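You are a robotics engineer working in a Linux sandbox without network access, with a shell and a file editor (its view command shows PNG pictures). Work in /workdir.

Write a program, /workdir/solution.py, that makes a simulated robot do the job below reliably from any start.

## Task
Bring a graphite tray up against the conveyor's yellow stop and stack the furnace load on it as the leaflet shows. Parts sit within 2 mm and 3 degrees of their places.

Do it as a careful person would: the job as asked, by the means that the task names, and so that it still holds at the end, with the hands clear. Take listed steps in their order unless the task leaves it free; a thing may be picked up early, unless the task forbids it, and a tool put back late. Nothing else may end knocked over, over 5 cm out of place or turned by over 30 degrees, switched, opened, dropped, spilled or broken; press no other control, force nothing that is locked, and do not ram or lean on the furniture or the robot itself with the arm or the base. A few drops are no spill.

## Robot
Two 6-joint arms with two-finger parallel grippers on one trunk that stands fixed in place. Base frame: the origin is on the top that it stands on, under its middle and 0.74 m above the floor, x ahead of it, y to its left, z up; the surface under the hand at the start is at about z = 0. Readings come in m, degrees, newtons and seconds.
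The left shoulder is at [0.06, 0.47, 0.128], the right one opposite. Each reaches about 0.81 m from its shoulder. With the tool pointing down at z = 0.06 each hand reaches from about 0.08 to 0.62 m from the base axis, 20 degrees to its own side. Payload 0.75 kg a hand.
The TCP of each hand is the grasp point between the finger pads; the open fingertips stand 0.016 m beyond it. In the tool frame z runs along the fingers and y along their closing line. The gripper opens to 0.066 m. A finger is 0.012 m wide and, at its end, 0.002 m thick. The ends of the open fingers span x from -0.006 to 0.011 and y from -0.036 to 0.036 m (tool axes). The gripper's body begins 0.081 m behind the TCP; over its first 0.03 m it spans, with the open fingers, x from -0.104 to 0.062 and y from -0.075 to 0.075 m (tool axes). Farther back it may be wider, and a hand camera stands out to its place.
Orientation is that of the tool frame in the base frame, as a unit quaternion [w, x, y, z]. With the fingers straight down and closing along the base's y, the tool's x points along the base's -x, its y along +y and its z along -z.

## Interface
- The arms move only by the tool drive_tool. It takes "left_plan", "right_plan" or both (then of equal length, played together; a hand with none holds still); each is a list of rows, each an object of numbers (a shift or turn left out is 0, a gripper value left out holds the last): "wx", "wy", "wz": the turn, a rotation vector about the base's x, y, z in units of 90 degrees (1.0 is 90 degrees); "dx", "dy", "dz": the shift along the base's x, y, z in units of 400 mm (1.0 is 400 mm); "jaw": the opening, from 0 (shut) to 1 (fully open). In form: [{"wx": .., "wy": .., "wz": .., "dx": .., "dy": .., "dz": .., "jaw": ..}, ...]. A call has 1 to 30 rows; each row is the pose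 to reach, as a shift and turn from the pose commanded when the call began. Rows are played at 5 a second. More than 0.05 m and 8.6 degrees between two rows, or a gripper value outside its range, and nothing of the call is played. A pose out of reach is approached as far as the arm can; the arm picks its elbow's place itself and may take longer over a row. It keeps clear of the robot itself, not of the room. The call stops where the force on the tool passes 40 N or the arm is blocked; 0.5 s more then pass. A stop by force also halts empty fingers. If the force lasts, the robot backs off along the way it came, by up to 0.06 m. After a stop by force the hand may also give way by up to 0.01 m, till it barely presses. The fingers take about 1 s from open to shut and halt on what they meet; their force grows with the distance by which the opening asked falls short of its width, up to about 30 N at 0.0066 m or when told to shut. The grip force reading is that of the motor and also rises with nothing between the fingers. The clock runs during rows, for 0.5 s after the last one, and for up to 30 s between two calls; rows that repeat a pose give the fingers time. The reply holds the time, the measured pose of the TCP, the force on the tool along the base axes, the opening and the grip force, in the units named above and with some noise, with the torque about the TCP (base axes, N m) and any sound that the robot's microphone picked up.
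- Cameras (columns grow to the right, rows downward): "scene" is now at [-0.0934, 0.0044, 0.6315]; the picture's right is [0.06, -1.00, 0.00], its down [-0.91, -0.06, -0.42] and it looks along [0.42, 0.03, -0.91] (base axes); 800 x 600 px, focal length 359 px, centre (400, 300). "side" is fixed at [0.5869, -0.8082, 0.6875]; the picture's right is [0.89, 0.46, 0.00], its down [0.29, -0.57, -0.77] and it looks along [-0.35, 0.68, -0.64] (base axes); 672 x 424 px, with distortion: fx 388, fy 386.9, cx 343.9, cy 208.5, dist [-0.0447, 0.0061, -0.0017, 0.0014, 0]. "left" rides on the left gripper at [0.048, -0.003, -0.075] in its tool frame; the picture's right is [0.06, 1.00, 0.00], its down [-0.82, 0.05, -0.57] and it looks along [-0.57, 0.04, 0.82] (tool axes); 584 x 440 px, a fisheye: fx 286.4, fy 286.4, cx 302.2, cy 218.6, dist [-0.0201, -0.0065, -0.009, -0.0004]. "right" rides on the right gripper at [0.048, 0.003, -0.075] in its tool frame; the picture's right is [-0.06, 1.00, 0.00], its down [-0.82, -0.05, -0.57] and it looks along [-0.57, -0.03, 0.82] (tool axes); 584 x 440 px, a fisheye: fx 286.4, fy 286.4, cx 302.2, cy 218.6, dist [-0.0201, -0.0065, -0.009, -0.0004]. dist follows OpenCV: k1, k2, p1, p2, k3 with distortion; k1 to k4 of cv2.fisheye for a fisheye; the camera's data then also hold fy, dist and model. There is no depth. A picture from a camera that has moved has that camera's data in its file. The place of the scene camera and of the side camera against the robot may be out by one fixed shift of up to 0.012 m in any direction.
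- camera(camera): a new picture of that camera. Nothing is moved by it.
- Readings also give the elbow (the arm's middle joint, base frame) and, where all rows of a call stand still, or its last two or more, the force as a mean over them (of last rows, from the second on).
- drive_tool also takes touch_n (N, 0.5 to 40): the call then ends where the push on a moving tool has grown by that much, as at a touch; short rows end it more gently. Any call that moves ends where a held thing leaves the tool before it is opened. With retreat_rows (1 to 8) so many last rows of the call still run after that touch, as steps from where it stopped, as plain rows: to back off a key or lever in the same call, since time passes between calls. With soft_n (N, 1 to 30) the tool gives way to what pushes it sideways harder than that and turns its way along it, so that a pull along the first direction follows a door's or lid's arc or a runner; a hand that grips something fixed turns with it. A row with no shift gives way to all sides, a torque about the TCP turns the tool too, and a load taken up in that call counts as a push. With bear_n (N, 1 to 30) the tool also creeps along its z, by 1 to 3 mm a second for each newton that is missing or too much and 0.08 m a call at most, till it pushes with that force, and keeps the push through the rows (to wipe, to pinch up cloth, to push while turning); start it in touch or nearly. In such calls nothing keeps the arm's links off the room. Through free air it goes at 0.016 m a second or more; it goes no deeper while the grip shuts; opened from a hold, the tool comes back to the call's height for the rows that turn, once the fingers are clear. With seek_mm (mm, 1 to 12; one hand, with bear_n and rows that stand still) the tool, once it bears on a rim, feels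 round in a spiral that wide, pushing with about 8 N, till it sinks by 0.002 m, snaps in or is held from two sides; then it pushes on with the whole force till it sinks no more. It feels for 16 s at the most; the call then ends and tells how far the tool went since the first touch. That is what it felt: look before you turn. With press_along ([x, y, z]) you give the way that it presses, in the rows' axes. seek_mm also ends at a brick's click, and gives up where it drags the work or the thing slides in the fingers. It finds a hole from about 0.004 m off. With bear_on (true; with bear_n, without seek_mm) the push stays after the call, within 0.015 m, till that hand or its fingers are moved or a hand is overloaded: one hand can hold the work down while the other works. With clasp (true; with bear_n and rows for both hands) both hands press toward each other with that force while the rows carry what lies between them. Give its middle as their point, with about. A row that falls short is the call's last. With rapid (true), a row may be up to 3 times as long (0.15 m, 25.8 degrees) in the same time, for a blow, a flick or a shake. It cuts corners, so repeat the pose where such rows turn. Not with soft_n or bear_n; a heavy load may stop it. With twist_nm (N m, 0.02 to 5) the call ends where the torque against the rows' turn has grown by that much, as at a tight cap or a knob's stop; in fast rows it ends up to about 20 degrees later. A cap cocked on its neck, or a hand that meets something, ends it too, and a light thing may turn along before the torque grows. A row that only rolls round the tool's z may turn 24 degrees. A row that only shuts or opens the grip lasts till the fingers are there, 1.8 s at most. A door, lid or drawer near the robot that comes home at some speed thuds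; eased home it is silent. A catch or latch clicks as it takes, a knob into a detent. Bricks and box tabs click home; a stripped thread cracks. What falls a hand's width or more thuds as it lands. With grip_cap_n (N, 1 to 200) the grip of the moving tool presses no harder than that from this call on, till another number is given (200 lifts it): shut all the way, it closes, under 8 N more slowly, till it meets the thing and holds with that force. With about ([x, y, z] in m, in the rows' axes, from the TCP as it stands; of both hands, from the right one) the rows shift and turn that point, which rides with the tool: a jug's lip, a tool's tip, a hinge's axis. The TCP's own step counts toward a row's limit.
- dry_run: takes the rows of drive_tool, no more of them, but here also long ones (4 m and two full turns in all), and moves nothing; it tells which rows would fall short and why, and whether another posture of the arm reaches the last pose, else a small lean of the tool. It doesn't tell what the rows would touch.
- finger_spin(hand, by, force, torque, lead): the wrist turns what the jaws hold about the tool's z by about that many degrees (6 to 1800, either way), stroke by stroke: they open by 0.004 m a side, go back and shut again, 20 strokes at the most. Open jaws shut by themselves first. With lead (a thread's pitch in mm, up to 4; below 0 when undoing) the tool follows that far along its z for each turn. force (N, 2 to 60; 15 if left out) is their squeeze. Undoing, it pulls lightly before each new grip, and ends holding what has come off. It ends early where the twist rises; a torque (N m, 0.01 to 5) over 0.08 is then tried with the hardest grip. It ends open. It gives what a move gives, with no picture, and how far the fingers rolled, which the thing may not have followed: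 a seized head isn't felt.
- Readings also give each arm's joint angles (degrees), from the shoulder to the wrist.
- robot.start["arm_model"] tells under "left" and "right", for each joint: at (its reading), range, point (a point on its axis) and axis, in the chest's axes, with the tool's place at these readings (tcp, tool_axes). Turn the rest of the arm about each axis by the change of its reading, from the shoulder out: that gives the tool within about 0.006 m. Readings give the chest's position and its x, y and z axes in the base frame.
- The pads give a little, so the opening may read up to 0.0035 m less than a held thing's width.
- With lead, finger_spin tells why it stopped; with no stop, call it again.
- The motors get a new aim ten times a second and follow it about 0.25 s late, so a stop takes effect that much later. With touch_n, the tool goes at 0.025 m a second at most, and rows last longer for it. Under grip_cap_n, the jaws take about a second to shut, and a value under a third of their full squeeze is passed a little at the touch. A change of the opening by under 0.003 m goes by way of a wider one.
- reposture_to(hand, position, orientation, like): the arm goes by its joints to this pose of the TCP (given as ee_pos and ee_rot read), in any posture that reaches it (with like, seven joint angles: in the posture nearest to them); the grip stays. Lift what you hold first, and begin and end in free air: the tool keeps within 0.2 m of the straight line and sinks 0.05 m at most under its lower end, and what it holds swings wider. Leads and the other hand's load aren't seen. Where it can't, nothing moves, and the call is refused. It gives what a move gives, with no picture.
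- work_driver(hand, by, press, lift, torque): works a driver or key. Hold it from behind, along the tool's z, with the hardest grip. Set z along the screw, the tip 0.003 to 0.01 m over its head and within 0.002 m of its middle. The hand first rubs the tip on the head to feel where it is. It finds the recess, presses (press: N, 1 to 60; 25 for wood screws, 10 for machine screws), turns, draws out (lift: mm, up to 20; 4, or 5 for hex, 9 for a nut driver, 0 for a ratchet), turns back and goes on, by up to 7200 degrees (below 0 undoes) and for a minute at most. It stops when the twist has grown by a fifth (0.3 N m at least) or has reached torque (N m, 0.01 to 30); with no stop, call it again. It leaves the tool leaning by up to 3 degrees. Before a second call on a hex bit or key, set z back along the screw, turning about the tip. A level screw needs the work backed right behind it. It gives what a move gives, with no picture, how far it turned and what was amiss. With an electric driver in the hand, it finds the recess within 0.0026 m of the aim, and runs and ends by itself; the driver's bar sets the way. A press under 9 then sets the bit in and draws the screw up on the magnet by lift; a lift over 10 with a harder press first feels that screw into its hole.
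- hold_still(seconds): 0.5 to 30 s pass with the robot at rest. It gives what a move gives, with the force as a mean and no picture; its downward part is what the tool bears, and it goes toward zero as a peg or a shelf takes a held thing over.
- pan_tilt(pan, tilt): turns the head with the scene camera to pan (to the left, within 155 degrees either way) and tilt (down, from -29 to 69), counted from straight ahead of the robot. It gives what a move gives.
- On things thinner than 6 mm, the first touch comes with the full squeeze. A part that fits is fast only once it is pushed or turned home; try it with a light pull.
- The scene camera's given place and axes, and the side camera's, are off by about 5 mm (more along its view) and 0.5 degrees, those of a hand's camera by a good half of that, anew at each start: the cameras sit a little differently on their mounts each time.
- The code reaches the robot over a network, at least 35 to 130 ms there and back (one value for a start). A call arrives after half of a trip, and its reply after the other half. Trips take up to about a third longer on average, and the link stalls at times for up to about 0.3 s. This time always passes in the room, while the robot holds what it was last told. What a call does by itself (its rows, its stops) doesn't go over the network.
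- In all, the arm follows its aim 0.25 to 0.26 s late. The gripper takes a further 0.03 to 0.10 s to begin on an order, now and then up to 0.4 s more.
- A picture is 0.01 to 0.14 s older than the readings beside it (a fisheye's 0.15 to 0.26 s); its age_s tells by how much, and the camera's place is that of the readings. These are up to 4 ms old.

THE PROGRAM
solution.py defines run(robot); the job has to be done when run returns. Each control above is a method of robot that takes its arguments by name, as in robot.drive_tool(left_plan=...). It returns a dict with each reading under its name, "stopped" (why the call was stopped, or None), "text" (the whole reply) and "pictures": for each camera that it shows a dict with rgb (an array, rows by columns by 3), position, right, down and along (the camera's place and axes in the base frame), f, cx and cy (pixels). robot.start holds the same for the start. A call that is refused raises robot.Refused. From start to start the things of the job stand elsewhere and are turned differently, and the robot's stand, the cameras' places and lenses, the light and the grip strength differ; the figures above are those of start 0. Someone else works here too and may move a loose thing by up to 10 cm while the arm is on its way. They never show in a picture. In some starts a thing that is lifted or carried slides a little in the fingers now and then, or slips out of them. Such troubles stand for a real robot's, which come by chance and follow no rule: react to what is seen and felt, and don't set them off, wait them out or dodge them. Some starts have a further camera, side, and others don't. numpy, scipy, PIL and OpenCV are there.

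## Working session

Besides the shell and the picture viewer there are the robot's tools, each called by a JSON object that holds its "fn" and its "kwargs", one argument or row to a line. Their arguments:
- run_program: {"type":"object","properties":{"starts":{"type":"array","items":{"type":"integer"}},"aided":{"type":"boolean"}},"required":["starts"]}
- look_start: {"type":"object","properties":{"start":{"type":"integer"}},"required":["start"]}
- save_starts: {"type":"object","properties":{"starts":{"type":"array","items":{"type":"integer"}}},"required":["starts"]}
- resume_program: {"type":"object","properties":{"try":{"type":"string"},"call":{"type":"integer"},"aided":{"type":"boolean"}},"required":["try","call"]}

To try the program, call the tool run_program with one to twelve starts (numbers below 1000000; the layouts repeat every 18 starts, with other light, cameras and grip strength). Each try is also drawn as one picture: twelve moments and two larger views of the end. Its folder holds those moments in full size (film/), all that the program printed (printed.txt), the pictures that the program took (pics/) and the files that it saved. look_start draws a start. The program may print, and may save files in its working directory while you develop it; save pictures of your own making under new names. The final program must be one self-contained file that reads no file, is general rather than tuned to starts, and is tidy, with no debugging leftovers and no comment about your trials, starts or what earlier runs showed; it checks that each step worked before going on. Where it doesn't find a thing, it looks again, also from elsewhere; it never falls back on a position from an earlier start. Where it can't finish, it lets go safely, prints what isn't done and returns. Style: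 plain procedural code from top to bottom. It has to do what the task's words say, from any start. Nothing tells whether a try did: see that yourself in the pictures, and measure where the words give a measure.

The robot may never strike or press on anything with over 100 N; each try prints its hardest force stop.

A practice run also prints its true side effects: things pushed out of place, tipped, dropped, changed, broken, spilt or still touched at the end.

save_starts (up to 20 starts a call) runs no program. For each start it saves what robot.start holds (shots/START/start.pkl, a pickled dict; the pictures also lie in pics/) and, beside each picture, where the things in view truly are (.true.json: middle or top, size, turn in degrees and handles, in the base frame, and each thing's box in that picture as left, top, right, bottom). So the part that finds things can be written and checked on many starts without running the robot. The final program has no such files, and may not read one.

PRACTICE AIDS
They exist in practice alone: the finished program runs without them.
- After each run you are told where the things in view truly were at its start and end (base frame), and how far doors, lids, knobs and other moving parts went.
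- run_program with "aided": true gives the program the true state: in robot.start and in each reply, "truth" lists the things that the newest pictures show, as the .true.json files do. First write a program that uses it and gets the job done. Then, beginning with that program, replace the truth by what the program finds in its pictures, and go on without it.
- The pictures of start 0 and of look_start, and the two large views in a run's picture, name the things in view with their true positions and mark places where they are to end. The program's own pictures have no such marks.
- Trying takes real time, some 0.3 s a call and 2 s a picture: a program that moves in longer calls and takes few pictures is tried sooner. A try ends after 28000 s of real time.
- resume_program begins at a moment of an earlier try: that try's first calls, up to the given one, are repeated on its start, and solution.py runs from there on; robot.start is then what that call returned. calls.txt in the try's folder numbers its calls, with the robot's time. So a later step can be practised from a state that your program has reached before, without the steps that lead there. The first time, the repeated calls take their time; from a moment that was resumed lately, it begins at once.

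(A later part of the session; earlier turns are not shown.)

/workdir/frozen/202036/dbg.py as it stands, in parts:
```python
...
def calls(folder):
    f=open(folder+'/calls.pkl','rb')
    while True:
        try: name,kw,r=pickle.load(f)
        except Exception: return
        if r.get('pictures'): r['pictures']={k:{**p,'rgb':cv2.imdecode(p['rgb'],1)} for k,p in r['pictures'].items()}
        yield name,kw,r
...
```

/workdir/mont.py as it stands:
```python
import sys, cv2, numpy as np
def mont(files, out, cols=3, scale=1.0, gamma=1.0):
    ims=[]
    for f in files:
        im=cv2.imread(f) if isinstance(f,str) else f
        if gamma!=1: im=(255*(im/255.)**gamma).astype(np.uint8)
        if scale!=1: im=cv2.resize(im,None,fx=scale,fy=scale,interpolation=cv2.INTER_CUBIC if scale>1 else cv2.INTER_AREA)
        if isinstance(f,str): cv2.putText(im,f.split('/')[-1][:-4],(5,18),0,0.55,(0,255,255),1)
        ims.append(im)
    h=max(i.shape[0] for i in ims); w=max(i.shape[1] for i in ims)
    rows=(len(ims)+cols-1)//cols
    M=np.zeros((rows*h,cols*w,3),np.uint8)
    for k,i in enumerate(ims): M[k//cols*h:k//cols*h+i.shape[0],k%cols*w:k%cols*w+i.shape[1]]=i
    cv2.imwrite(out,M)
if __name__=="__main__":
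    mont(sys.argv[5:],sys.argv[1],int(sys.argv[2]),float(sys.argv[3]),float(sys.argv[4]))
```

```bash
cd /workdir; for s in 1 2 5 13; do echo == $s; cat runs/007_start$s/log.txt | cut -c1-220; done; ls runs/007_start1 runs/007_start1/pics
```

```text
== 1
[2 3s cpu1] travel left [280.2 470.  240. ] q [   0. -105.  102.    0.   93.    0.] miss [0.02 0.43 0.32 0.12 0.28 0.15]
[4 6s cpu1] travel right [ 280.2 -470.   240. ] q [   0. -105.  102.    0.   93.    0.] miss [-0.1   0.23  0.14 -0.12  0.32 -0.11]
[5 6s cpu1] conveyor [303.68 -97.48   0.  ] [ 0.    0.   -0.42]
[6 12s cpu1] travel left [259.1   31.12 229.78] q [-66. -59.  52.   0.  90.  -0.] miss [-0.3   0.67  0.77  0.06 -0.17 -0.28]
[7 12s cpu1] scene 7 left True match [0.97 0.8 ] [319  76] {}
[8 15s cpu1] travel left [239.46 -20.4  167.17] q [-73. -48.  46.   6.  85. -55.] miss [-0.01  0.72  0.61 -0.13 -0.24  0.21]
[9 15s cpu1] scene 9 left True match [0.94 0.79] [299  76] {}
[10 20s cpu1] travel left [308.53  40.67 166.96] q [-58. -54.  56.  -5.  81.  49.] miss [ 0.06  1.36  0.66 -0.1  -0.4  -0.23]
[11 20s cpu2] scene 11 left True match [0.96 0.78] [270  76] {}
[12 25s cpu2] travel left [292.18 200.55 211.36] q [-45. -67.  69.  -9. 105. -30.] miss [-0.01  0.94  0.46  0.   -0.32  0.13]
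[13 25s cpu2] scene 13 left True match [0.97 0.74] [354  76] {}
[14 29s cpu2] travel left [282.64 422.16 210.05] q [-23. -99. 104.  13.  91.  49.] miss [-0.01  0.22  0.45 -0.11  0.01  0.01]
[15 29s cpu2] scene 15 left True match [0.96 0.8 ] [211  76] {}
[15 29s cpu2] scene 7 left True match [0.97 0.81] [319  76] {}
[15 29s cpu2] scene 9 left True match [0.94 0.8 ] [301  76] {}
[15 29s cpu2] scene 11 left True match [0.96 0.78] [270  76] {}
[15 29s cpu2] scene 13 left True match [0.97 0.74] [355  76] {}
[15 29s cpu2] scene 15 left True match [0.96 0.8 ] [211  76] {}
[15 29s cpu2] scene 7 left True match [0.97 0.81 0.91] [319  76 175] {1: array([  0.44, 224.21,  52.94])}
[15 29s cpu3] scene 9 left True match [0.94 0.8  0.86] [300  76 167] {1: array([  0.55, 224.16,  52.68])}
[15 29s cpu3] scene 11 left True match [0.96 0.78 0.87] [270  76 154] {1: array([  0.29, 224.1 ,  52.94])}
[15 29s cpu3] scene 13 left True match [0.97 0.73 0.87 0.91] [354  76  74 185] {0: array([  1.01, 489.79,  51.96]), 1: array([  1.62, 223.51,  52.41])}
[15 29s cpu3] scene 15 left True match [0.96 0.8  0.91 0.96] [209  76 273  93] {0: array([  0.09, 490.35,  52.91]), 1: array([  0.16, 223.79,  53.46])}
[15 29s cpu3] CAL left [ 0.37  0.45 -0.71 -0.37  3.43  3.13] mount [ 49.41  -4.73 -81.42] base [-0.9  -0.06 -2.81] [-0.18  0.39  0.01] sd [0.2  0.16 0.12 2.84 2.79 1.29]
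[16 35s cpu3] travel left [280.2 470.  240. ] q [  -1. -106.  102.    1.   90.   -3.] miss [ 0.05  0.21  0.5  -0.1  -0.12  0.06]
[17 39s cpu3] travel right [ 261.49 -100.24  250.14] q [ 61. -60.  50.   0. 108.   1.] miss [-0.04  0.54  1.05  0.19 -0.41  0.09]
[18 39s cpu4] scene 18 right True match [0.97 0.66] [245  77] {}
[19 43s cpu4] travel right [264.45 -39.21 184.98] q [ 61. -50.  47.   8. 100.  41.] miss [-0.04  0.62  0.74 -0.1  -0.46 -0.15]
[20 43s cpu4] scene 20 right True match [0.92 0.59 0.83] [365  77  80] {1: array([  1.  , 224.58,  53.  ])}
[21 48s cpu4] travel right [308.97 -72.83 172.65] q [ 53. -59.  63.   9.  83. -60.] miss [-0.06  1.2   0.45 -0.01  0.01  0.  ]
[22 48s cpu4] scene 22 right True match [0.95 0.61 0.88] [271  77 159] {1: array([  0.62, 225.1 ,  53.67])}
[23 52s cpu4] travel right [308.98 -99.08 168.05] q [  61.  -63.   71.  -12.   82. -103.] miss [-0.01  1.06  0.43  0.1  -0.12  0.15]
[24 52s cpu4] scene 24 right True match [0.96 0.61 0.91] [319  77  83] {1: array([ -0.56, 224.41,  52.71])}
[24 52s cpu4] scene 18 right True match [0.97 0.69] [245  77] {}
[24 52s cpu4] scene 20 right True match [0.92 0.65 0.83] [366  77  80] {1: array([  1.61, 224.55,  52.93])}
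[24 52s cpu5] scene 22 right True match [0.95 0.67 0.88] [272  77 159] {1: array([  0.78, 225.04,  53.34])}
[24 52s cpu5] scene 24 right True match [0.96 0.66 0.91] [319  77  83] {1: array([ -0.56, 224.57,  52.76])}
[24 52s cpu5] scene 18 right True match [0.97 0.77] [244  77] {}
[24 52s cpu5] scene 20 right True match [0.92 0.73 0.83] [365  77  81] {1: array([  0.97, 224.56,  52.84])}
[24 52s cpu5] scene 22 right True match [0.95 0.75 0.88] [271  77 159] {1: array([  0.42, 224.85,  53.18])}
[24 52s cpu5] scene 24 right True match [0.96 0.74 0.91] [319  77  82] {1: array([ -0.54, 224.79,  52.8 ])}
[24 52s cpu5] CAL right [ 1.91  0.29 -0.54 -3.53 -1.21  6.  ] mount [ 46.51   3.65 -77.13] base [-1.46 -0.34 -3.52] [0.39 0.52 0.05] sd [0.2  0.16 0.13 3.06 2.35 1.56]
[25 59s cpu5] travel right [340.32   1.05 246.98] q [ 61. -53.  41.  -6.  83.  17.] miss [-0.11  0.9   0.54  0.11  0.23 -0.12]
[26 59s cpu5] scene 26 right True match [0.95 0.78 0.85] [205  77 104] {1: array([  0.14, 223.67,  53.18])}
[26 59s cpu7] card True [480.68 184.45   0.  ] [0.  0.  4.7]
[26 59s cpu7] conv [298.89 -91.96   0.  ]
[27 64s cpu7] travel right [ 277.19 -234.6   198.56] q [ 45. -76.  82.   3. 100.  -5.] miss [-0.15  0.5   0.43 -0.11  0.04 -0.25]
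[28 64s cpu7] scene 28 right True match [0.98 0.81] [138  77] {}
[28 64s cpu7] parts bpprrrrr
[29 67s cpu8] travel right [ 433.33 -304.39  198.57] q [ 22. -59.  57.   3. 108.  -5.] miss [-0.14  1.22  0.05  0.11  0.1   0.04]
[30 67s cpu8] scene 30 right False match [0.96 0.79] [53 77] {}
[30 67s cpu8] parts bbbppprrrrr
[31 72s cpu8] travel right [125.54 -28.96 193.53] q [ 80. -56.  53.   3. 102.  -5.] miss [ 0.31  0.78  0.68 -0.31 -0.24 -0.11]
[32 72s cpu8] scene 32 right True match [0.86 0.76] [333  77] {}
[32 72s cpu9] parts bbbbppprrrrr
[33 77s cpu9] travel right [  53.76 -326.2   198.56] q [  90. -110.  114.    4.  102.   -4.] miss [ 0.14  0.01  0.31 -0.05  0.03  0.12]
[34 77s cpu9] scene 34 right False match [0.98 0.82] [29 77] {}
[34 77s cpu9] parts bbbbbppprrrrrr
[35 83s cpu9] travel right [ 529.05 -418.6   193.52] q [  4. -49.  42.   3. 106.  -5.] miss [ 0.15  0.81  0.83 -0.17 -0.09 -0.06]
[36 83s cpu9] scene 36 right False match [0.   0.79] [ 0 77] {}
[36 83s cpu10] parts bbbbbpppprrrrrr
[37 88s cpu10] travel right [ 425.24 -121.12  174.18] q [ 42. -54.  54.   3.  84.  -5.] miss [-0.01  1.    0.81  0.05 -0.17  0.14]
[38 88s cpu10] scene 38 right True match [0.96 0.79 0.95] [95 77 78] {1: array([  1.64, 224.9 ,  53.5 ])}
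[38 88s cpu10] parts bbbbbpppprrrrrr
[39 92s cpu10] travel right [407.23 -36.46 160.16] q [ 46. -46.  43.  12.  82. -45.] miss [ 0.08  0.92  0.5   0.02 -0.25  0.05]
[40 92s cpu11] scene 40 right True match [0.92 0.81 0.91] [170  77 156] {1: array([  0.99, 224.05,  53.03])}
[40 92s cpu11] parts bbbbbbpppprrrrrr
[40 92s cpu11] bush [141.25 -80.13  -2.5 ] 0.27
[40 92s cpu11] bush [ 180.12 -401.87   -2.17] 0.32
[40 92s cpu11] bush [ 406.96 -135.62   -2.76] 0.23
[40 92s cpu11] bush [417.32  -9.97  -2.75] 0.23
[40 92s cpu11] bush [ 432.51 -275.41   -1.94] 0.28
[40 92s cpu11] bush [ 554.66 -194.55   -2.94] 0.29
[40 92s cpu11] post [ 284.75 -446.26    0.12] 0.34
[40 92s cpu11] post [ 327.27 -434.73    0.11] 0.34
[40 92s cpu11] post [ 381.   -299.07   -0.02] 0.28
[40 92s cpu11] post [ 449.04 -219.05   -0.05] 0.25
[40 92s cpu11] ring [ 111.57 -181.77   -1.37] 0.32
[40 92s cpu11] ring [ 168.99 -341.36   -2.11] 0.31
[40 92s cpu11] ring [ 229.14 -297.69   -2.16] 0.29
[40 92s cpu11] ring [ 252.44 -240.65   -1.52] 0.28
[40 92s cpu11] ring [ 324.   -249.49   -2.57] 0.29
[40 92s cpu11] ring [ 340.2  -173.61   -2.5 ] 0.3
== 2
[2 6s cpu1] travel left [280.3 470.  240. ] q [   0. -105.  102.    0.   93.    0.] miss [ 0.08  0.28  0.21 -0.11  0.19  0.07]
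Traceback (most recent call last):
  File "solution.py", line 7, in run
    try: exp.job(main,r)
         ~~~~~~~^^^^^^^^
  File "/workdir/frozen/202036/exp.py", line 3, in job
    M.get_bearings(w)
    ~~~~~~~~~~~~~~^^^
  File "/workdir/frozen/202036/main.py", line 1102, in get_bearings
    park(w, arm)
    ~~~~^^^^^^^^
  File "/workdir/frozen/202036/main.py", line 519, in park
    travel(w, arm, joints_for(arm, frame(spot) @ pointing(0.0, 0.0)), None if arm.holds else FULL_OPENING)
    ~~~~~~^^^^^^^^^^^^^^^^^^^^^^^^^^^^^^^^^^^^^^^^^^^^^^^^^^^^^^^^^^^^^^^^^^^^^^^^^^^^^^^^^^^^^^^^^^^^^^^^
  File "/workdir/frozen/202036/hooks.py", line 9, in g
    r=f(*a,**k); after(r,*a,**k); return r
  File "/workdir/frozen/202036/main.py", line 512, in travel
    raise RuntimeError(f"the {arm.name} arm has no clear way")
RuntimeError: the right arm has no clear way
== 5
[2 3s cpu1] travel left [280. 470. 240.] q [   0. -105.  102.    0.   93.    0.] miss [-0.15  0.49  0.16 -0.    0.04 -0.15]
[4 6s cpu1] travel right [ 280. -470.  240.] q [   0. -105.  102.    0.   93.    0.] miss [ 0.16  0.11  0.36 -0.23  0.1   0.03]
[5 6s cpu1] conveyor [ 298.87 -155.51    0.  ] [0.   0.   1.87]
[6 12s cpu1] travel left [254.69 -25.24 228.57] q [-69. -45.  28.   0.  99.  -1.] miss [-0.19  1.18 -0.03  0.07  0.31 -0.3 ]
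[7 12s cpu1] scene 7 left True match [0.93 0.83] [313  77] {}
[8 15s cpu1] travel left [242.16 -48.47 162.99] q [-74. -48.  47.   9.  77. -36.] miss [-0.02  1.43  0.62 -0.23 -0.15  0.33]
[9 15s cpu1] scene 9 left True match [0.93 0.73] [269  77] {}
[10 18s cpu1] travel left [299.49 -14.73 171.14] q [-63. -44.  38.  -3.  88.  34.] miss [ 0.1   0.75  0.82 -0.06 -0.22 -0.15]
[11 18s cpu2] scene 11 left True match [0.95 0.79] [271  77] {}
[12 22s cpu2] travel left [294.4  144.94 213.88] q [-49. -57.  53.  -9. 111. -27.] miss [ 0.12  1.2   0.45 -0.02 -0.02  0.1 ]
[13 22s cpu2] scene 13 left True match [0.95 0.67] [330  77] {}
[14 26s cpu2] travel left [290.6  365.59 212.88] q [-34. -94.  98.  13.  92.  53.] miss [ 0.06  0.38  0.51  0.11  0.16 -0.16]
[15 26s cpu2] scene 15 left True match [0.94 0.78] [249  77] {}
[15 26s cpu2] scene 7 left True match [0.93 0.83] [313  77] {}
[15 26s cpu2] scene 9 left True match [0.93 0.74] [269  77] {}
[15 26s cpu2] scene 11 left True match [0.95 0.79] [272  77] {}
[15 26s cpu2] scene 13 left True match [0.95 0.68] [329  77] {}
[15 26s cpu2] scene 15 left True match [0.94 0.78] [249  77] {}
[15 26s cpu2] scene 7 left True match [0.93 0.83 0.9 ] [313  77 188] {0: array([ -0.25, 207.4 ,  52.91])}
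[15 26s cpu3] scene 9 left True match [0.93 0.73 0.85] [269  77 222] {0: array([  0.11, 207.85,  52.8 ])}
[15 26s cpu3] scene 11 left True match [0.95 0.79 0.87] [270  77 135] {0: array([  0.06, 208.04,  53.28])}
[15 26s cpu3] scene 13 left True match [0.95 0.67 0.86 0.83] [330  77 156  92] {0: array([  0.52, 207.44,  52.45]), 1: array([  0.17, 489.78,  52.44])}
[15 26s cpu3] scene 15 left True match [0.93 0.78 0.95 0.85] [248  77  74 286] {0: array([  0.09, 207.46,  53.04]), 1: array([ -0.11, 490.04,  52.81])}
[15 26s cpu3] CAL left [ 0.21  0.81 -0.53 -1.59  2.47 -0.54] mount [ 44.74  -3.17 -81.44] base [-2.33  1.02 -4.23] [-0.44 -0.36  0.02] sd [0.21 0.16 0.12 2.81 2.74 1.14]
[16 33s cpu3] travel left [280. 470. 240.] q [  -1. -105.  101.    2.   91.   -0.] miss [ 0.1   0.27  0.4  -0.05 -0.11 -0.28]
[17 37s cpu3] travel right [ 254.66 -151.1   249.98] q [ 59. -71.  65.   0. 104.   1.] miss [ 0.15  0.89  0.25 -0.02  0.04  0.21]
[18 37s cpu4] scene 18 right True match [0.9  0.79] [240  78] {}
[19 40s cpu4] travel right [264.14 -90.41 188.97] q [ 59. -60.  62.   7.  94.  44.] miss [ 0.21  1.01  0.16 -0.12  0.16  0.16]
[20 40s cpu4] scene 20 right True match [0.92 0.67 0.78] [363  78  84] {0: array([  0.27, 207.8 ,  53.13])}
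[21 45s cpu4] travel right [ 304.92 -124.31  176.69] q [ 50. -68.  75.   8.  79. -57.] miss [-0.06  0.98  0.64 -0.08 -0.19  0.04]
[22 45s cpu4] scene 22 right True match [0.91 0.74 0.84] [276  78 183] {0: array([ -0.19, 208.29,  53.45])}
[23 50s cpu4] travel right [ 304.84 -147.8   171.8 ] q [  58.  -73.   83.  -12.   74. -114.] miss [-0.1   0.82  0.71  0.03 -0.26  0.03]
[24 50s cpu4] scene 24 right True match [0.93 0.76 0.83] [291  78 115] {0: array([ -1.23, 208.1 ,  53.09])}
[24 50s cpu4] scene 18 right True match [0.9  0.83] [240  78] {}
[24 50s cpu5] scene 20 right True match [0.92 0.69 0.78] [363  78  84] {0: array([  0.69, 207.93,  52.84])}
[24 50s cpu5] scene 22 right True match [0.91 0.73 0.84] [277  78 183] {0: array([  0.09, 208.39,  53.23])}
[24 50s cpu5] scene 24 right True match [0.93 0.76 0.83] [291  78 115] {0: array([ -1.17, 208.24,  53.13])}
[24 50s cpu5] scene 18 right True match [0.9  0.79] [240  78] {}
[24 50s cpu5] scene 20 right True match [0.92 0.68 0.78] [363  78  84] {0: array([  0.1 , 208.16,  52.98])}
[24 50s cpu5] scene 22 right True match [0.92 0.74 0.84] [276  78 183] {0: array([ -0.23, 208.49,  53.26])}
[24 50s cpu5] scene 24 right True match [0.93 0.76 0.83] [292  78 115] {0: array([ -1.07, 208.3 ,  53.09])}
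[24 50s cpu5] CAL right [ 1.19  0.08 -0.32 -2.5   0.59  2.44] mount [ 43.71   2.31 -72.36] base [-1.86 -1.71 -5.15] [0.35 0.31 0.03] sd [0.19 0.15 0.13 2.99 2.35 1.46]
[26 58s cpu5] travel right [304.45 -15.49 251.45] q [ 67. -57.  46. -14.  84.  42.] miss [ 0.09  1.    0.34 -0.04  0.28  0.17]
[27 58s cpu6] scene 27 right True match [0.9  0.8  0.84] [226  78 214] {0: array([ -0.29, 208.  ,  53.41])}
[27 58s cpu7] card True [488.8  -8.6   0. ] [0.   0.   1.56]
[27 58s cpu7] conv [ 294.99 -144.42    0.  ]
[28 63s cpu7] travel right [ 277.06 -274.    204.22] q [ 41. -81.  87.   2.  99.  -1.] miss [ 0.04  0.82  0.26  0.01 -0.   -0.06]
[29 63s cpu7] scene 29 right True match [0.88 0.76] [149  78] {}
[29 63s cpu8] parts bbprrrrr
[30 67s cpu8] travel right [ 433.52 -343.86  204.23] q [ 18. -61.  60.   2. 106.  -1.] miss [ 0.11  0.93  0.3  -0.22  0.02  0.29]
[31 67s cpu8] scene 31 right True match [0.93 0.79] [69 78] {}
[31 67s cpu8] parts bbbppprrrrrr
[32 72s cpu8] travel right [  55.45 -346.37  204.24] q [  90. -114.  115.    2.  103.   -1.] miss [-0.4  -0.05  0.33  0.11 -0.04 -0.42]
[33 72s cpu9] scene 33 right False match [0.95 0.81] [39 78] {}
[33 72s cpu9] parts bbbppprrrrrr
[34 78s cpu9] travel right [ 513.73 -474.9   204.24] q [ -1. -46.  35.   2. 115.  -1.] miss [-0.17  1.25 -0.01 -0.2   0.33  0.24]
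[35 78s cpu9] scene 35 right False match [0.   0.77] [ 0 78] {}
[35 78s cpu9] parts bbbbppprrrrrr
[36 85s cpu10] travel right [102.99 -97.33 179.36] q [ 82. -80.  89.   2.  73.  -1.] miss [-0.09  1.    0.32  0.03  0.2  -0.29]
[37 85s cpu10] scene 37 right True match [0.96 0.67] [226  78] {}
[37 85s cpu10] parts bbbbppprrrrrr
[38 90s cpu10] travel right [374.46 -73.9  179.38] q [ 51. -53.  52.   2.  84.  -2.] miss [-0.27  0.88 -0.23 -0.25  0.64  0.01]
[39 90s cpu11] scene 39 right True match [0.84 0.8  0.78] [174  78 122] {0: array([  0.48, 207.78,  53.12])}
[39 90s cpu11] parts bbbbbppprrrrrr
[40 97s cpu11] travel right [ 199.29 -543.09  204.25] q [ -29. -107.  110.    3.  101.   -0.] miss [-0.17 -0.13  0.61  0.22  0.19  0.17]
[41 97s cpu11] scene 41 right False match [0.   0.81] [ 0 78] {}
[41 97s cpu11] parts bbbbbpppprrrrrr
[42 100s cpu12] travel right [ 280. -470.  240.] q [  -1. -105.  101.    2.   93.   -2.] miss [-0.1   0.6   0.52 -0.22 -0.03 -0.25]
left arm stopped: stopped in row 12 (left hand): the arm was blocked (upper arm on something outside); the commanded pose is now the measured one
[43 103s cpu12] travel left [ 70.98 283.68 192.19] q [ -86. -106.  112.    1.   90.    0.] miss [46.35  0.59 -4.63  0.03  0.84 -0.17]
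[44 103s cpu12] scene 44 left True match [0.93 0.8  0.95 0.84] [213  77  30 252] {1: array([  0.73, 490.78,  53.58])}
[44 103s cpu12] parts bbbbbpppprrrrrr
[46 108s cpu12] travel left [496.53 309.83 192.2 ] q [-21. -51.  45.   2. 101.  -0.] miss [ 0.13  0.77  0.7   0.1  -0.21 -0.04]
[47 108s cpu13] scene 47 left True match [0.98 0.78 0.9 ] [113  77  44] {}
[47 108s cpu13] parts bbbbbpppprrrrrr
[48 112s cpu13] travel left [280. 470. 240.] q [  -2. -105.  101.    2.   91.   -0.] miss [-0.19  0.25  0.18  0.14 -0.    0.03]
[49 116s cpu13] travel right [ 183.81 -221.27  204.25] q [ 62. -84.  90.   2.  99.  -1.] miss [ 0.45  0.5   0.98  0.03 -0.07  0.81]
[50 116s cpu13] scene 50 right True match [0.92 0.8  0.9 ] [268  78  74] {0: array([  0.04, 208.72,  52.13])}
[50 116s cpu14] parts bbbbbpppprrrrrr
[51 121s cpu14] travel right [ 280. -470.  240.] q [  -1. -105.  101.    2.   93.   -2.] miss [-0.24  0.05  0.7   0.1   0.21 -0.2 ]
Traceback (most recent call last):
  File "solution.py", line 7, in run
    try: exp.job(main,r)
         ~~~~~~~^^^^^^^^
  File "/workdir/frozen/202036/exp.py", line 5, in job
    M.seek_parts(w,w.conveyor[:3,3]+(0,-.1,0),lambda:len(w.parts)>=16)
    ~~~~~~~~~~~~^^^^^^^^^^^^^^^^^^^^^^^^^^^^^^^^^^^^^^^^^^^^^^^^^^^^^^
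  File "/workdir/frozen/202036/main.py", line 1075, in seek_parts
    pic = look_at(w, w.arms, cells[target], span)
  File "/workdir/frozen/202036/main.py", line 850, in look_at
    go(w, arm, joints, None if arm.holds else FULL_OPENING)
    ~~^^^^^^^^^^^^^^^^^^^^^^^^^^^^^^^^^^^^^^^^^^^^^^^^^^^^^
  File "/workdir/frozen/202036/main.py", line 528, in go
    return travel(w, arm, goal, opening)
  File "/workdir/frozen/202036/hooks.py", line 9, in g
    r=f(*a,**k); after(r,*a,**k); return r
  File "/workdir/frozen/202036/main.py", line 512, in travel
    raise RuntimeError(f"the {arm.name} arm has no clear way")
RuntimeError: the left arm has no clear way
== 13
[2 3s cpu1] travel left [280.  469.8 240. ] q [   0. -105.  102.    0.   93.    0.] miss [ 0.08  0.28  0.25 -0.11  0.15 -0.04]
[4 6s cpu1] travel right [ 280.  -470.2  240. ] q [   0. -105.  102.    0.   93.    0.] miss [ 0.05  0.03  0.49 -0.11 -0.07 -0.07]
[5 6s cpu1] conveyor [290.85 -96.68   0.  ] [ 0.    0.   -0.17]
[6 11s cpu1] travel left [247.52  33.14 228.61] q [-67. -60.  54.   0.  89.  -0.] miss [ 0.03  1.05  0.24  0.13  0.14 -0.14]
[7 11s cpu1] scene 7 left True match [0.97 0.61] [314  77] {}
[8 15s cpu1] travel left [252.84 -20.05 179.85] q [-68. -41.  31.  -1.  99. -50.] miss [-0.05  0.91  0.66 -0.08 -0.1   0.1 ]
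[9 15s cpu1] scene 9 left True match [0.93 0.61] [298  77] {}
[10 19s cpu1] travel left [309.6   41.17 173.27] q [-57. -54.  54.  -7.  84.  51.] miss [ 0.2   1.29  0.7  -0.17 -0.24  0.23]
[11 19s cpu1] scene 11 left True match [0.97 0.68] [268  77] {}
[12 24s cpu2] travel left [295.35 200.2  216.63] q [-43. -66.  66. -11. 109. -28.] miss [-0.01  0.99  0.46  0.23 -0.19  0.14]
[13 24s cpu2] scene 13 left True match [0.97 0.64] [337  77] {}
[14 28s cpu2] travel left [288.05 418.92 215.82] q [-22. -97. 101.  11.  94.  51.] miss [-0.05  0.32  0.32  0.08 -0.17 -0.22]
[15 28s cpu2] scene 15 left True match [0.95 0.69] [219  77] {}
[15 28s cpu2] scene 7 left True match [0.96 0.77] [314  77] {}
[15 28s cpu2] scene 9 left True match [0.93 0.69] [297  77] {}
[15 28s cpu2] scene 11 left True match [0.96 0.74] [267  77] {}
[15 28s cpu2] scene 13 left True match [0.97 0.69] [337  77] {}
[15 28s cpu2] scene 15 left True match [0.95 0.73] [219  77] {}
[15 28s cpu2] scene 7 left True match [0.93 0.81 0.88] [314  77 167] {0: array([ -0.15, 207.79,  52.96])}
[15 28s cpu2] scene 9 left True match [0.93 0.74 0.82] [298  77 232] {0: array([  0.39, 207.57,  52.66])}
[15 28s cpu3] scene 11 left True match [0.96 0.8  0.86] [267  77 162] {0: array([ -0.56, 207.72,  53.26])}
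[15 28s cpu3] scene 13 left True match [0.97 0.74 0.87 0.82] [337  77 163  78] {0: array([  1.05, 207.63,  52.44]), 1: array([  1.25, 490.3 ,  52.31])}
[15 28s cpu3] scene 15 left True match [0.95 0.78 0.95 0.87] [218  77  75 276] {0: array([  0.25, 207.62,  53.07]), 1: array([  0.41, 490.42,  52.8 ])}
[15 28s cpu3] CAL left [-0.47  0.27  0.28  0.98  0.72  1.97] mount [ 43.84  -2.93 -80.47] base [-1.44  0.61 -1.54] [-0.1  -0.15 -0.03] sd [0.19 0.15 0.12 2.84 2.8  1.3 ]
[16 33s cpu3] travel left [280.  469.8 240. ] q [   0. -105.  101.   -1.   93.   -2.] miss [-0.01  0.14  0.24  0.09 -0.19  0.01]
[17 38s cpu3] travel right [260.41 -99.05 249.91] q [ 62. -60.  49.   0. 108.   1.] miss [ 0.19  0.69  0.67  0.23 -0.19  0.23]
[18 38s cpu3] scene 18 right True match [0.95 0.82 0.65] [222  77  22] {}
[19 41s cpu3] travel right [266.91 -36.44 182.94] q [ 64. -48.  44.   1. 100.  50.] miss [-0.04  0.88  0.53 -0.01 -0.08 -0.17]
[20 41s cpu4] scene 20 right True match [0.94 0.73 0.77] [350  77  80] {0: array([  0.03, 208.05,  53.08])}
[21 46s cpu4] travel right [309.94 -67.95 171.14] q [ 57. -58.  61.   2.  83. -50.] miss [-0.04  1.22  0.45 -0.01  0.04  0.17]
[22 46s cpu4] scene 22 right True match [0.93 0.7  0.84] [272  77 174] {0: array([ -0.07, 208.42,  53.5 ])}
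[23 50s cpu4] travel right [308.12 -93.64 166.02] q [  64.  -64.   73.  -18.   76. -109.] miss [0.03 1.16 0.32 0.04 0.12 0.19]
[24 50s cpu4] scene 24 right True match [0.95 0.74 0.83] [275  77 112] {0: array([ -1.36, 208.45,  53.39])}
[24 50s cpu4] scene 18 right True match [0.95 0.82 0.66] [220  77  22] {}
[24 50s cpu4] scene 20 right True match [0.94 0.73 0.78] [350  77  80] {0: array([  0.61, 208.02,  52.87])}
[24 50s cpu4] scene 22 right True match [0.93 0.7  0.84] [272  77 174] {0: array([  0.01, 208.2 ,  53.05])}
[24 50s cpu5] scene 24 right True match [0.95 0.75 0.83] [275  77 112] {0: array([ -1.23, 208.52,  53.31])}
[24 50s cpu5] scene 18 right True match [0.95 0.82 0.66] [222  77  22] {}
[24 50s cpu5] scene 20 right True match [0.95 0.72 0.78] [350  77  80] {0: array([ -0.04, 208.21,  52.97])}
[24 50s cpu5] scene 22 right True match [0.93 0.7  0.84] [272  77 174] {0: array([ -0.21, 208.46,  53.21])}
[24 50s cpu5] scene 24 right True match [0.95 0.75 0.83] [275  77 112] {0: array([ -1.13, 208.59,  53.27])}
[24 50s cpu5] CAL right [-1.03  0.15 -0.36  3.75  0.11 -3.35] mount [ 47.45   3.09 -76.82] base [-0.9  -1.32 -4.42] [ 0.41  0.28 -0.05] sd [0.21 0.16 0.13 3.08 2.35 1.56]
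[25 58s cpu5] travel right [328.05  -1.14 245.54] q [ 65. -55.  44. -13.  80.  26.] miss [ 0.12  0.78  0.8  -0.11 -0.03  0.14]
[26 58s cpu5] scene 26 right True match [0.95 0.8  0.78] [242  77 113] {0: array([ -0.07, 207.5 ,  53.18])}
[26 58s cpu7] card True [489.66 121.89   0.  ] [ 0.    0.   -0.74]
[26 58s cpu7] conv [297.74 -90.57   0.  ]
[27 63s cpu7] travel right [ 276.84 -236.45  198.16] q [ 48. -76.  82.  -4.  99.   4.] miss [ 0.02  0.87  0.17 -0.01  0.19 -0.1 ]
[28 63s cpu7] scene 28 right True match [0.96 0.8 ] [136  77] {}
[28 63s cpu8] parts bbbbprrr
[29 67s cpu8] travel right [ 432.6  -287.14  198.17] q [ 27. -57.  55.  -4. 107.   4.] miss [-0.13  0.84  0.48 -0.09  0.13 -0.27]
[30 67s cpu8] scene 30 right False match [0.99 0.79] [59 77] {}
[30 67s cpu9] parts bbbbppprrrrr
[31 72s cpu9] travel right [126.35 -30.6  192.93] q [ 82. -55.  53.  -4. 100.   4.] miss [-0.    0.98  0.28  0.08  0.12 -0.28]
[32 72s cpu9] scene 32 right True match [0.82 0.7 ] [337  77] {}
[32 72s cpu9] parts bbbbppprrrrrr
Traceback (most recent call last):
  File "solution.py", line 7, in run
    try: exp.job(main,r)
         ~~~~~~~^^^^^^^^
  File "/workdir/frozen/202036/exp.py", line 5, in job
    M.seek_parts(w,w.conveyor[:3,3]+(0,-.1,0),lambda:len(w.parts)>=16)
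    ~~~~~~~~~~~~^^^^^^^^^^^^^^^^^^^^^^^^^^^^^^^^^^^^^^^^^^^^^^^^^^^^^^
  File "/workdir/frozen/202036/main.py", line 1075, in seek_parts
    pic = look_at(w, w.arms, cells[target], span)
  File "/workdir/frozen/202036/main.py", line 850, in look_at
    go(w, arm, joints, None if arm.holds else FULL_OPENING)
    ~~^^^^^^^^^^^^^^^^^^^^^^^^^^^^^^^^^^^^^^^^^^^^^^^^^^^^^
  File "/workdir/frozen/202036/main.py", line 528, in go
    return travel(w, arm, goal, opening)
  File "/workdir/frozen/202036/hooks.py", line 9, in g
    r=f(*a,**k); after(r,*a,**k); return r
  File "/workdir/frozen/202036/main.py", line 512, in travel
    raise RuntimeError(f"the {arm.name} arm has no clear way")
RuntimeError: the right arm has no clear way
runs/007_start1:
calls.pkl
calls.txt
film
film.png
log.txt
pics
printed.txt
solution.py

runs/007_start1/pics:
000_left.json
000_left.png
000_right.json
000_right.png
000_scene.json
000_scene.png
000_side.json
000_side.png
006_scene.json
006_scene.png
009_left.json
009_left.png
011_left.json
011_left.png
014_left.json
014_left.png
017_left.json
017_left.png
019_left.json
019_left.png
023_right.json
023_right.png
026_right.json
026_right.png
029_right.json
029_right.png
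031_right.json
031_right.png
034_right.json
034_right.png
036_right.json
036_right.png
039_right.json
039_right.png
042_right.json
042_right.png
044_right.json
044_right.png
047_right.json
047_right.png
049_right.json
049_right.png
052_right.json
052_right.png
```

View /workdir/runs/007_start5/film.png

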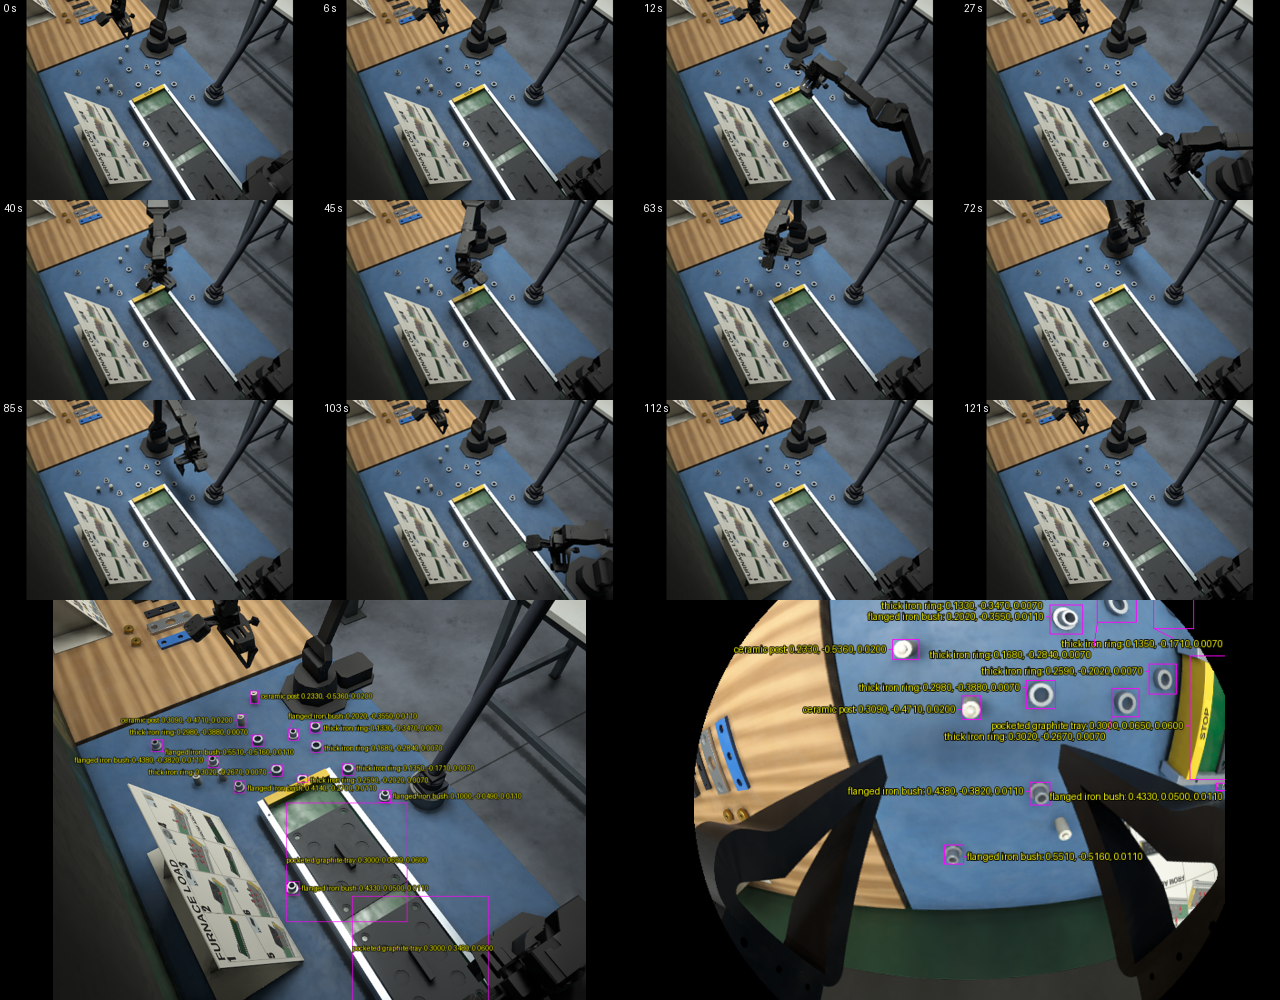

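```bash
cd /workdir; cat runs/007_start5/printed.txt; cat runs/007_start5/calls.txt | sed -n 40,70p | cut -c1-250; ls runs/007_start5/film; python - <<'E'
import dbg
for i,(n,k,r) in enumerate(dbg.calls('runs/007_start5')):
    if i in (42,43,44,45): print(i,n,r['text'][:1500]);print()
E
```

```text
    raise RuntimeError(f"the {arm.name} arm has no clear way")
RuntimeError: the left arm has no clear way

40 96.6 s drive_tool
41 96.7 s camera
42 99.8 s drive_tool
43 103.0 s drive_tool
44 103.1 s camera
45 104.4 s reposture_to
46 108.0 s drive_tool
47 108.1 s camera
48 112.3 s drive_tool
49 116.1 s drive_tool
50 116.2 s camera
51 120.7 s drive_tool
00_0s.png
01_6s.png
02_12s.png
03_27s.png
04_40s.png
05_45s.png
06_63s.png
07_72s.png
08_85s.png
09_103s.png
10_112s.png
11_121s.png
42 drive_tool t: 99.8
left_ee_pos: [0.2868, 0.4731, 0.2403]
left_ee_rot: [0.018, 0.002, 1.0, 0.017]
left_ft_force: [0.0, 0.2, -0.6]
left_moment: [0.02, 0.03, 0.0]
left_grip_width: 0.066
left_finger_force: 0.0
left_joint angles: [1.1, -26.4, 0.0, 113.2, -2.0, 91.2, 0.7]
left_elbow: [-0.0193, 0.469, 0.4234]
right_ee_pos: [0.2838, -0.4659, 0.2397]
right_ee_rot: [-0.005, -0.012, 1.0, 0.019]
right_ft_force: [-2.8, 0.1, -3.0]
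right_moment: [0.06, 0.1, -0.03]
right_grip_width: 0.0661
right_finger_force: 0.1
right_joint angles: [-0.9, -25.2, 0.0, 112.4, 2.2, 93.4, -2.2]
right_elbow: [-0.0146, -0.4677, 0.4255]
right joints allow a turn about the tool's z of: [170.0, -170.0]
chest position: [-0.0, 0.0, 0.1279]
chest axes: [[1.0, 0.0, 0.0], [0.0, 1.0, 0.0], [0.0, 0.0, 1.0]]

43 drive_tool t: 103.0
left_ee_pos: [0.2237, 0.3386, 0.2153]
left_ee_rot: [-0.013, 0.341, 0.94, 0.017]
left_ft_force: [-0.1, 1.4, -0.6]
left_moment: [0.06, 0.15, 0.01]
left_grip_width: 0.066
left_finger_force: 0.0
left_joint angles: [40.0, -26.8, 0.0, 118.3, -1.3, 90.7, 0.1]
left_elbow: [-0.0029, 0.5233, 0.4247]
right_ee_pos: [0.2842, -0.4656, 0.2401]
right_ee_rot: [-0.004, -0.012, 1.0, 0.019]
right_ft_force: [-1.1, -0.3, 0.8]
right_moment: [-0.08, 0.07, -0.01]
right_grip_width: 0.0661
right_finger_force: 0.1
right_joint angles: [-0.8, -25.2, 0.0, 112.3, 2.2, 93.4, -2.2]
right_elbow: [-0.0146, -0.4677, 0.4255]
left joints allow a turn about the tool's z of: [170.0, -170.0]
the left upper arm leant on something, up to 35 N
chest position: [-0.0, 0.0, 0.1279]
chest axes: [[1.0, 0.0, 0.0], [0.0, 1.0, 0.0], [0.0, 0.0, 1.0]]
stops so far: 1
stopped in row 12 (left hand): the arm was blocked (upper arm on something outside); the commanded pose is now the measured one

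44 camera taken

45 reposture_to t: 104.4
left_ee_pos: [0.2236, 0.3387, 0.2149]
left_ee_rot: [-0.014, 0.34, 0.94, 0.017]
left_ft_force: [0.8, 0.6, 1.9]
left_moment: [-0.04, -0.02, 0.03]
left_grip_width: 0.066
left_finger_force: 0.0
left_joint angles: [40.0, -26.8, 0.0, 118.4, -1.3, 90.7, 0.1]
left_elbow: [-0.0029, 0.5233, 0.4247]
right_ee_pos: [0.2842, -0.4656, 0.2401]
right_ee_rot: [-0.004, -0.012, 1.0, 0.02]
right_ft_force: [-1.0, 0.4, 0.5]
right_moment: [-0.07, 0.11, -0.01]
right_grip_width: 0.0661
right_finger_force: 0.1
right_joint angles: [-0.8, -25.2, 0.0, 112.3, 2.2, 93.4, -2.2]
right_elbow: [-0.0146, -0.4677, 0.4255]
the left upper arm leant on something, up to 7 N
chest position: [-0.0, 0.0, 0.1279]
chest axes: [[1.0, 0.0, 0.0], [0.0, 1.0, 0.0], [0.0, 0.0, 1.0]]
stops so far: 1
```

```bash
cd /workdir; ls runs/007_start5/pics | head -12; python mont.py tmp/m.png 2 1.0 0.6 runs/007_start5/film/09_103s.png runs/007_start5/pics/000_scene.png runs/007_start5/pics/000_left.png $(ls runs/007_start5/pics/000_side.png 2>/dev/null); cat runs/007_start5/pics/000_scene.json
```

```text
000_left.json
000_left.png
000_right.json
000_right.png
000_scene.json
000_scene.png
000_side.json
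000_side.png
006_scene.json
006_scene.png
009_left.json
009_left.png
{"position": [0.6121, 0.4554, 1.049], "right": [-0.8577, 0.5141, 0.0], "down": [0.4287, 0.7152, -0.5519], "along": [-0.2838, -0.4734, -0.8339], "f": 711.7, "cx": 400.0, "cy": 300.0, "age_s": 0.096}
```

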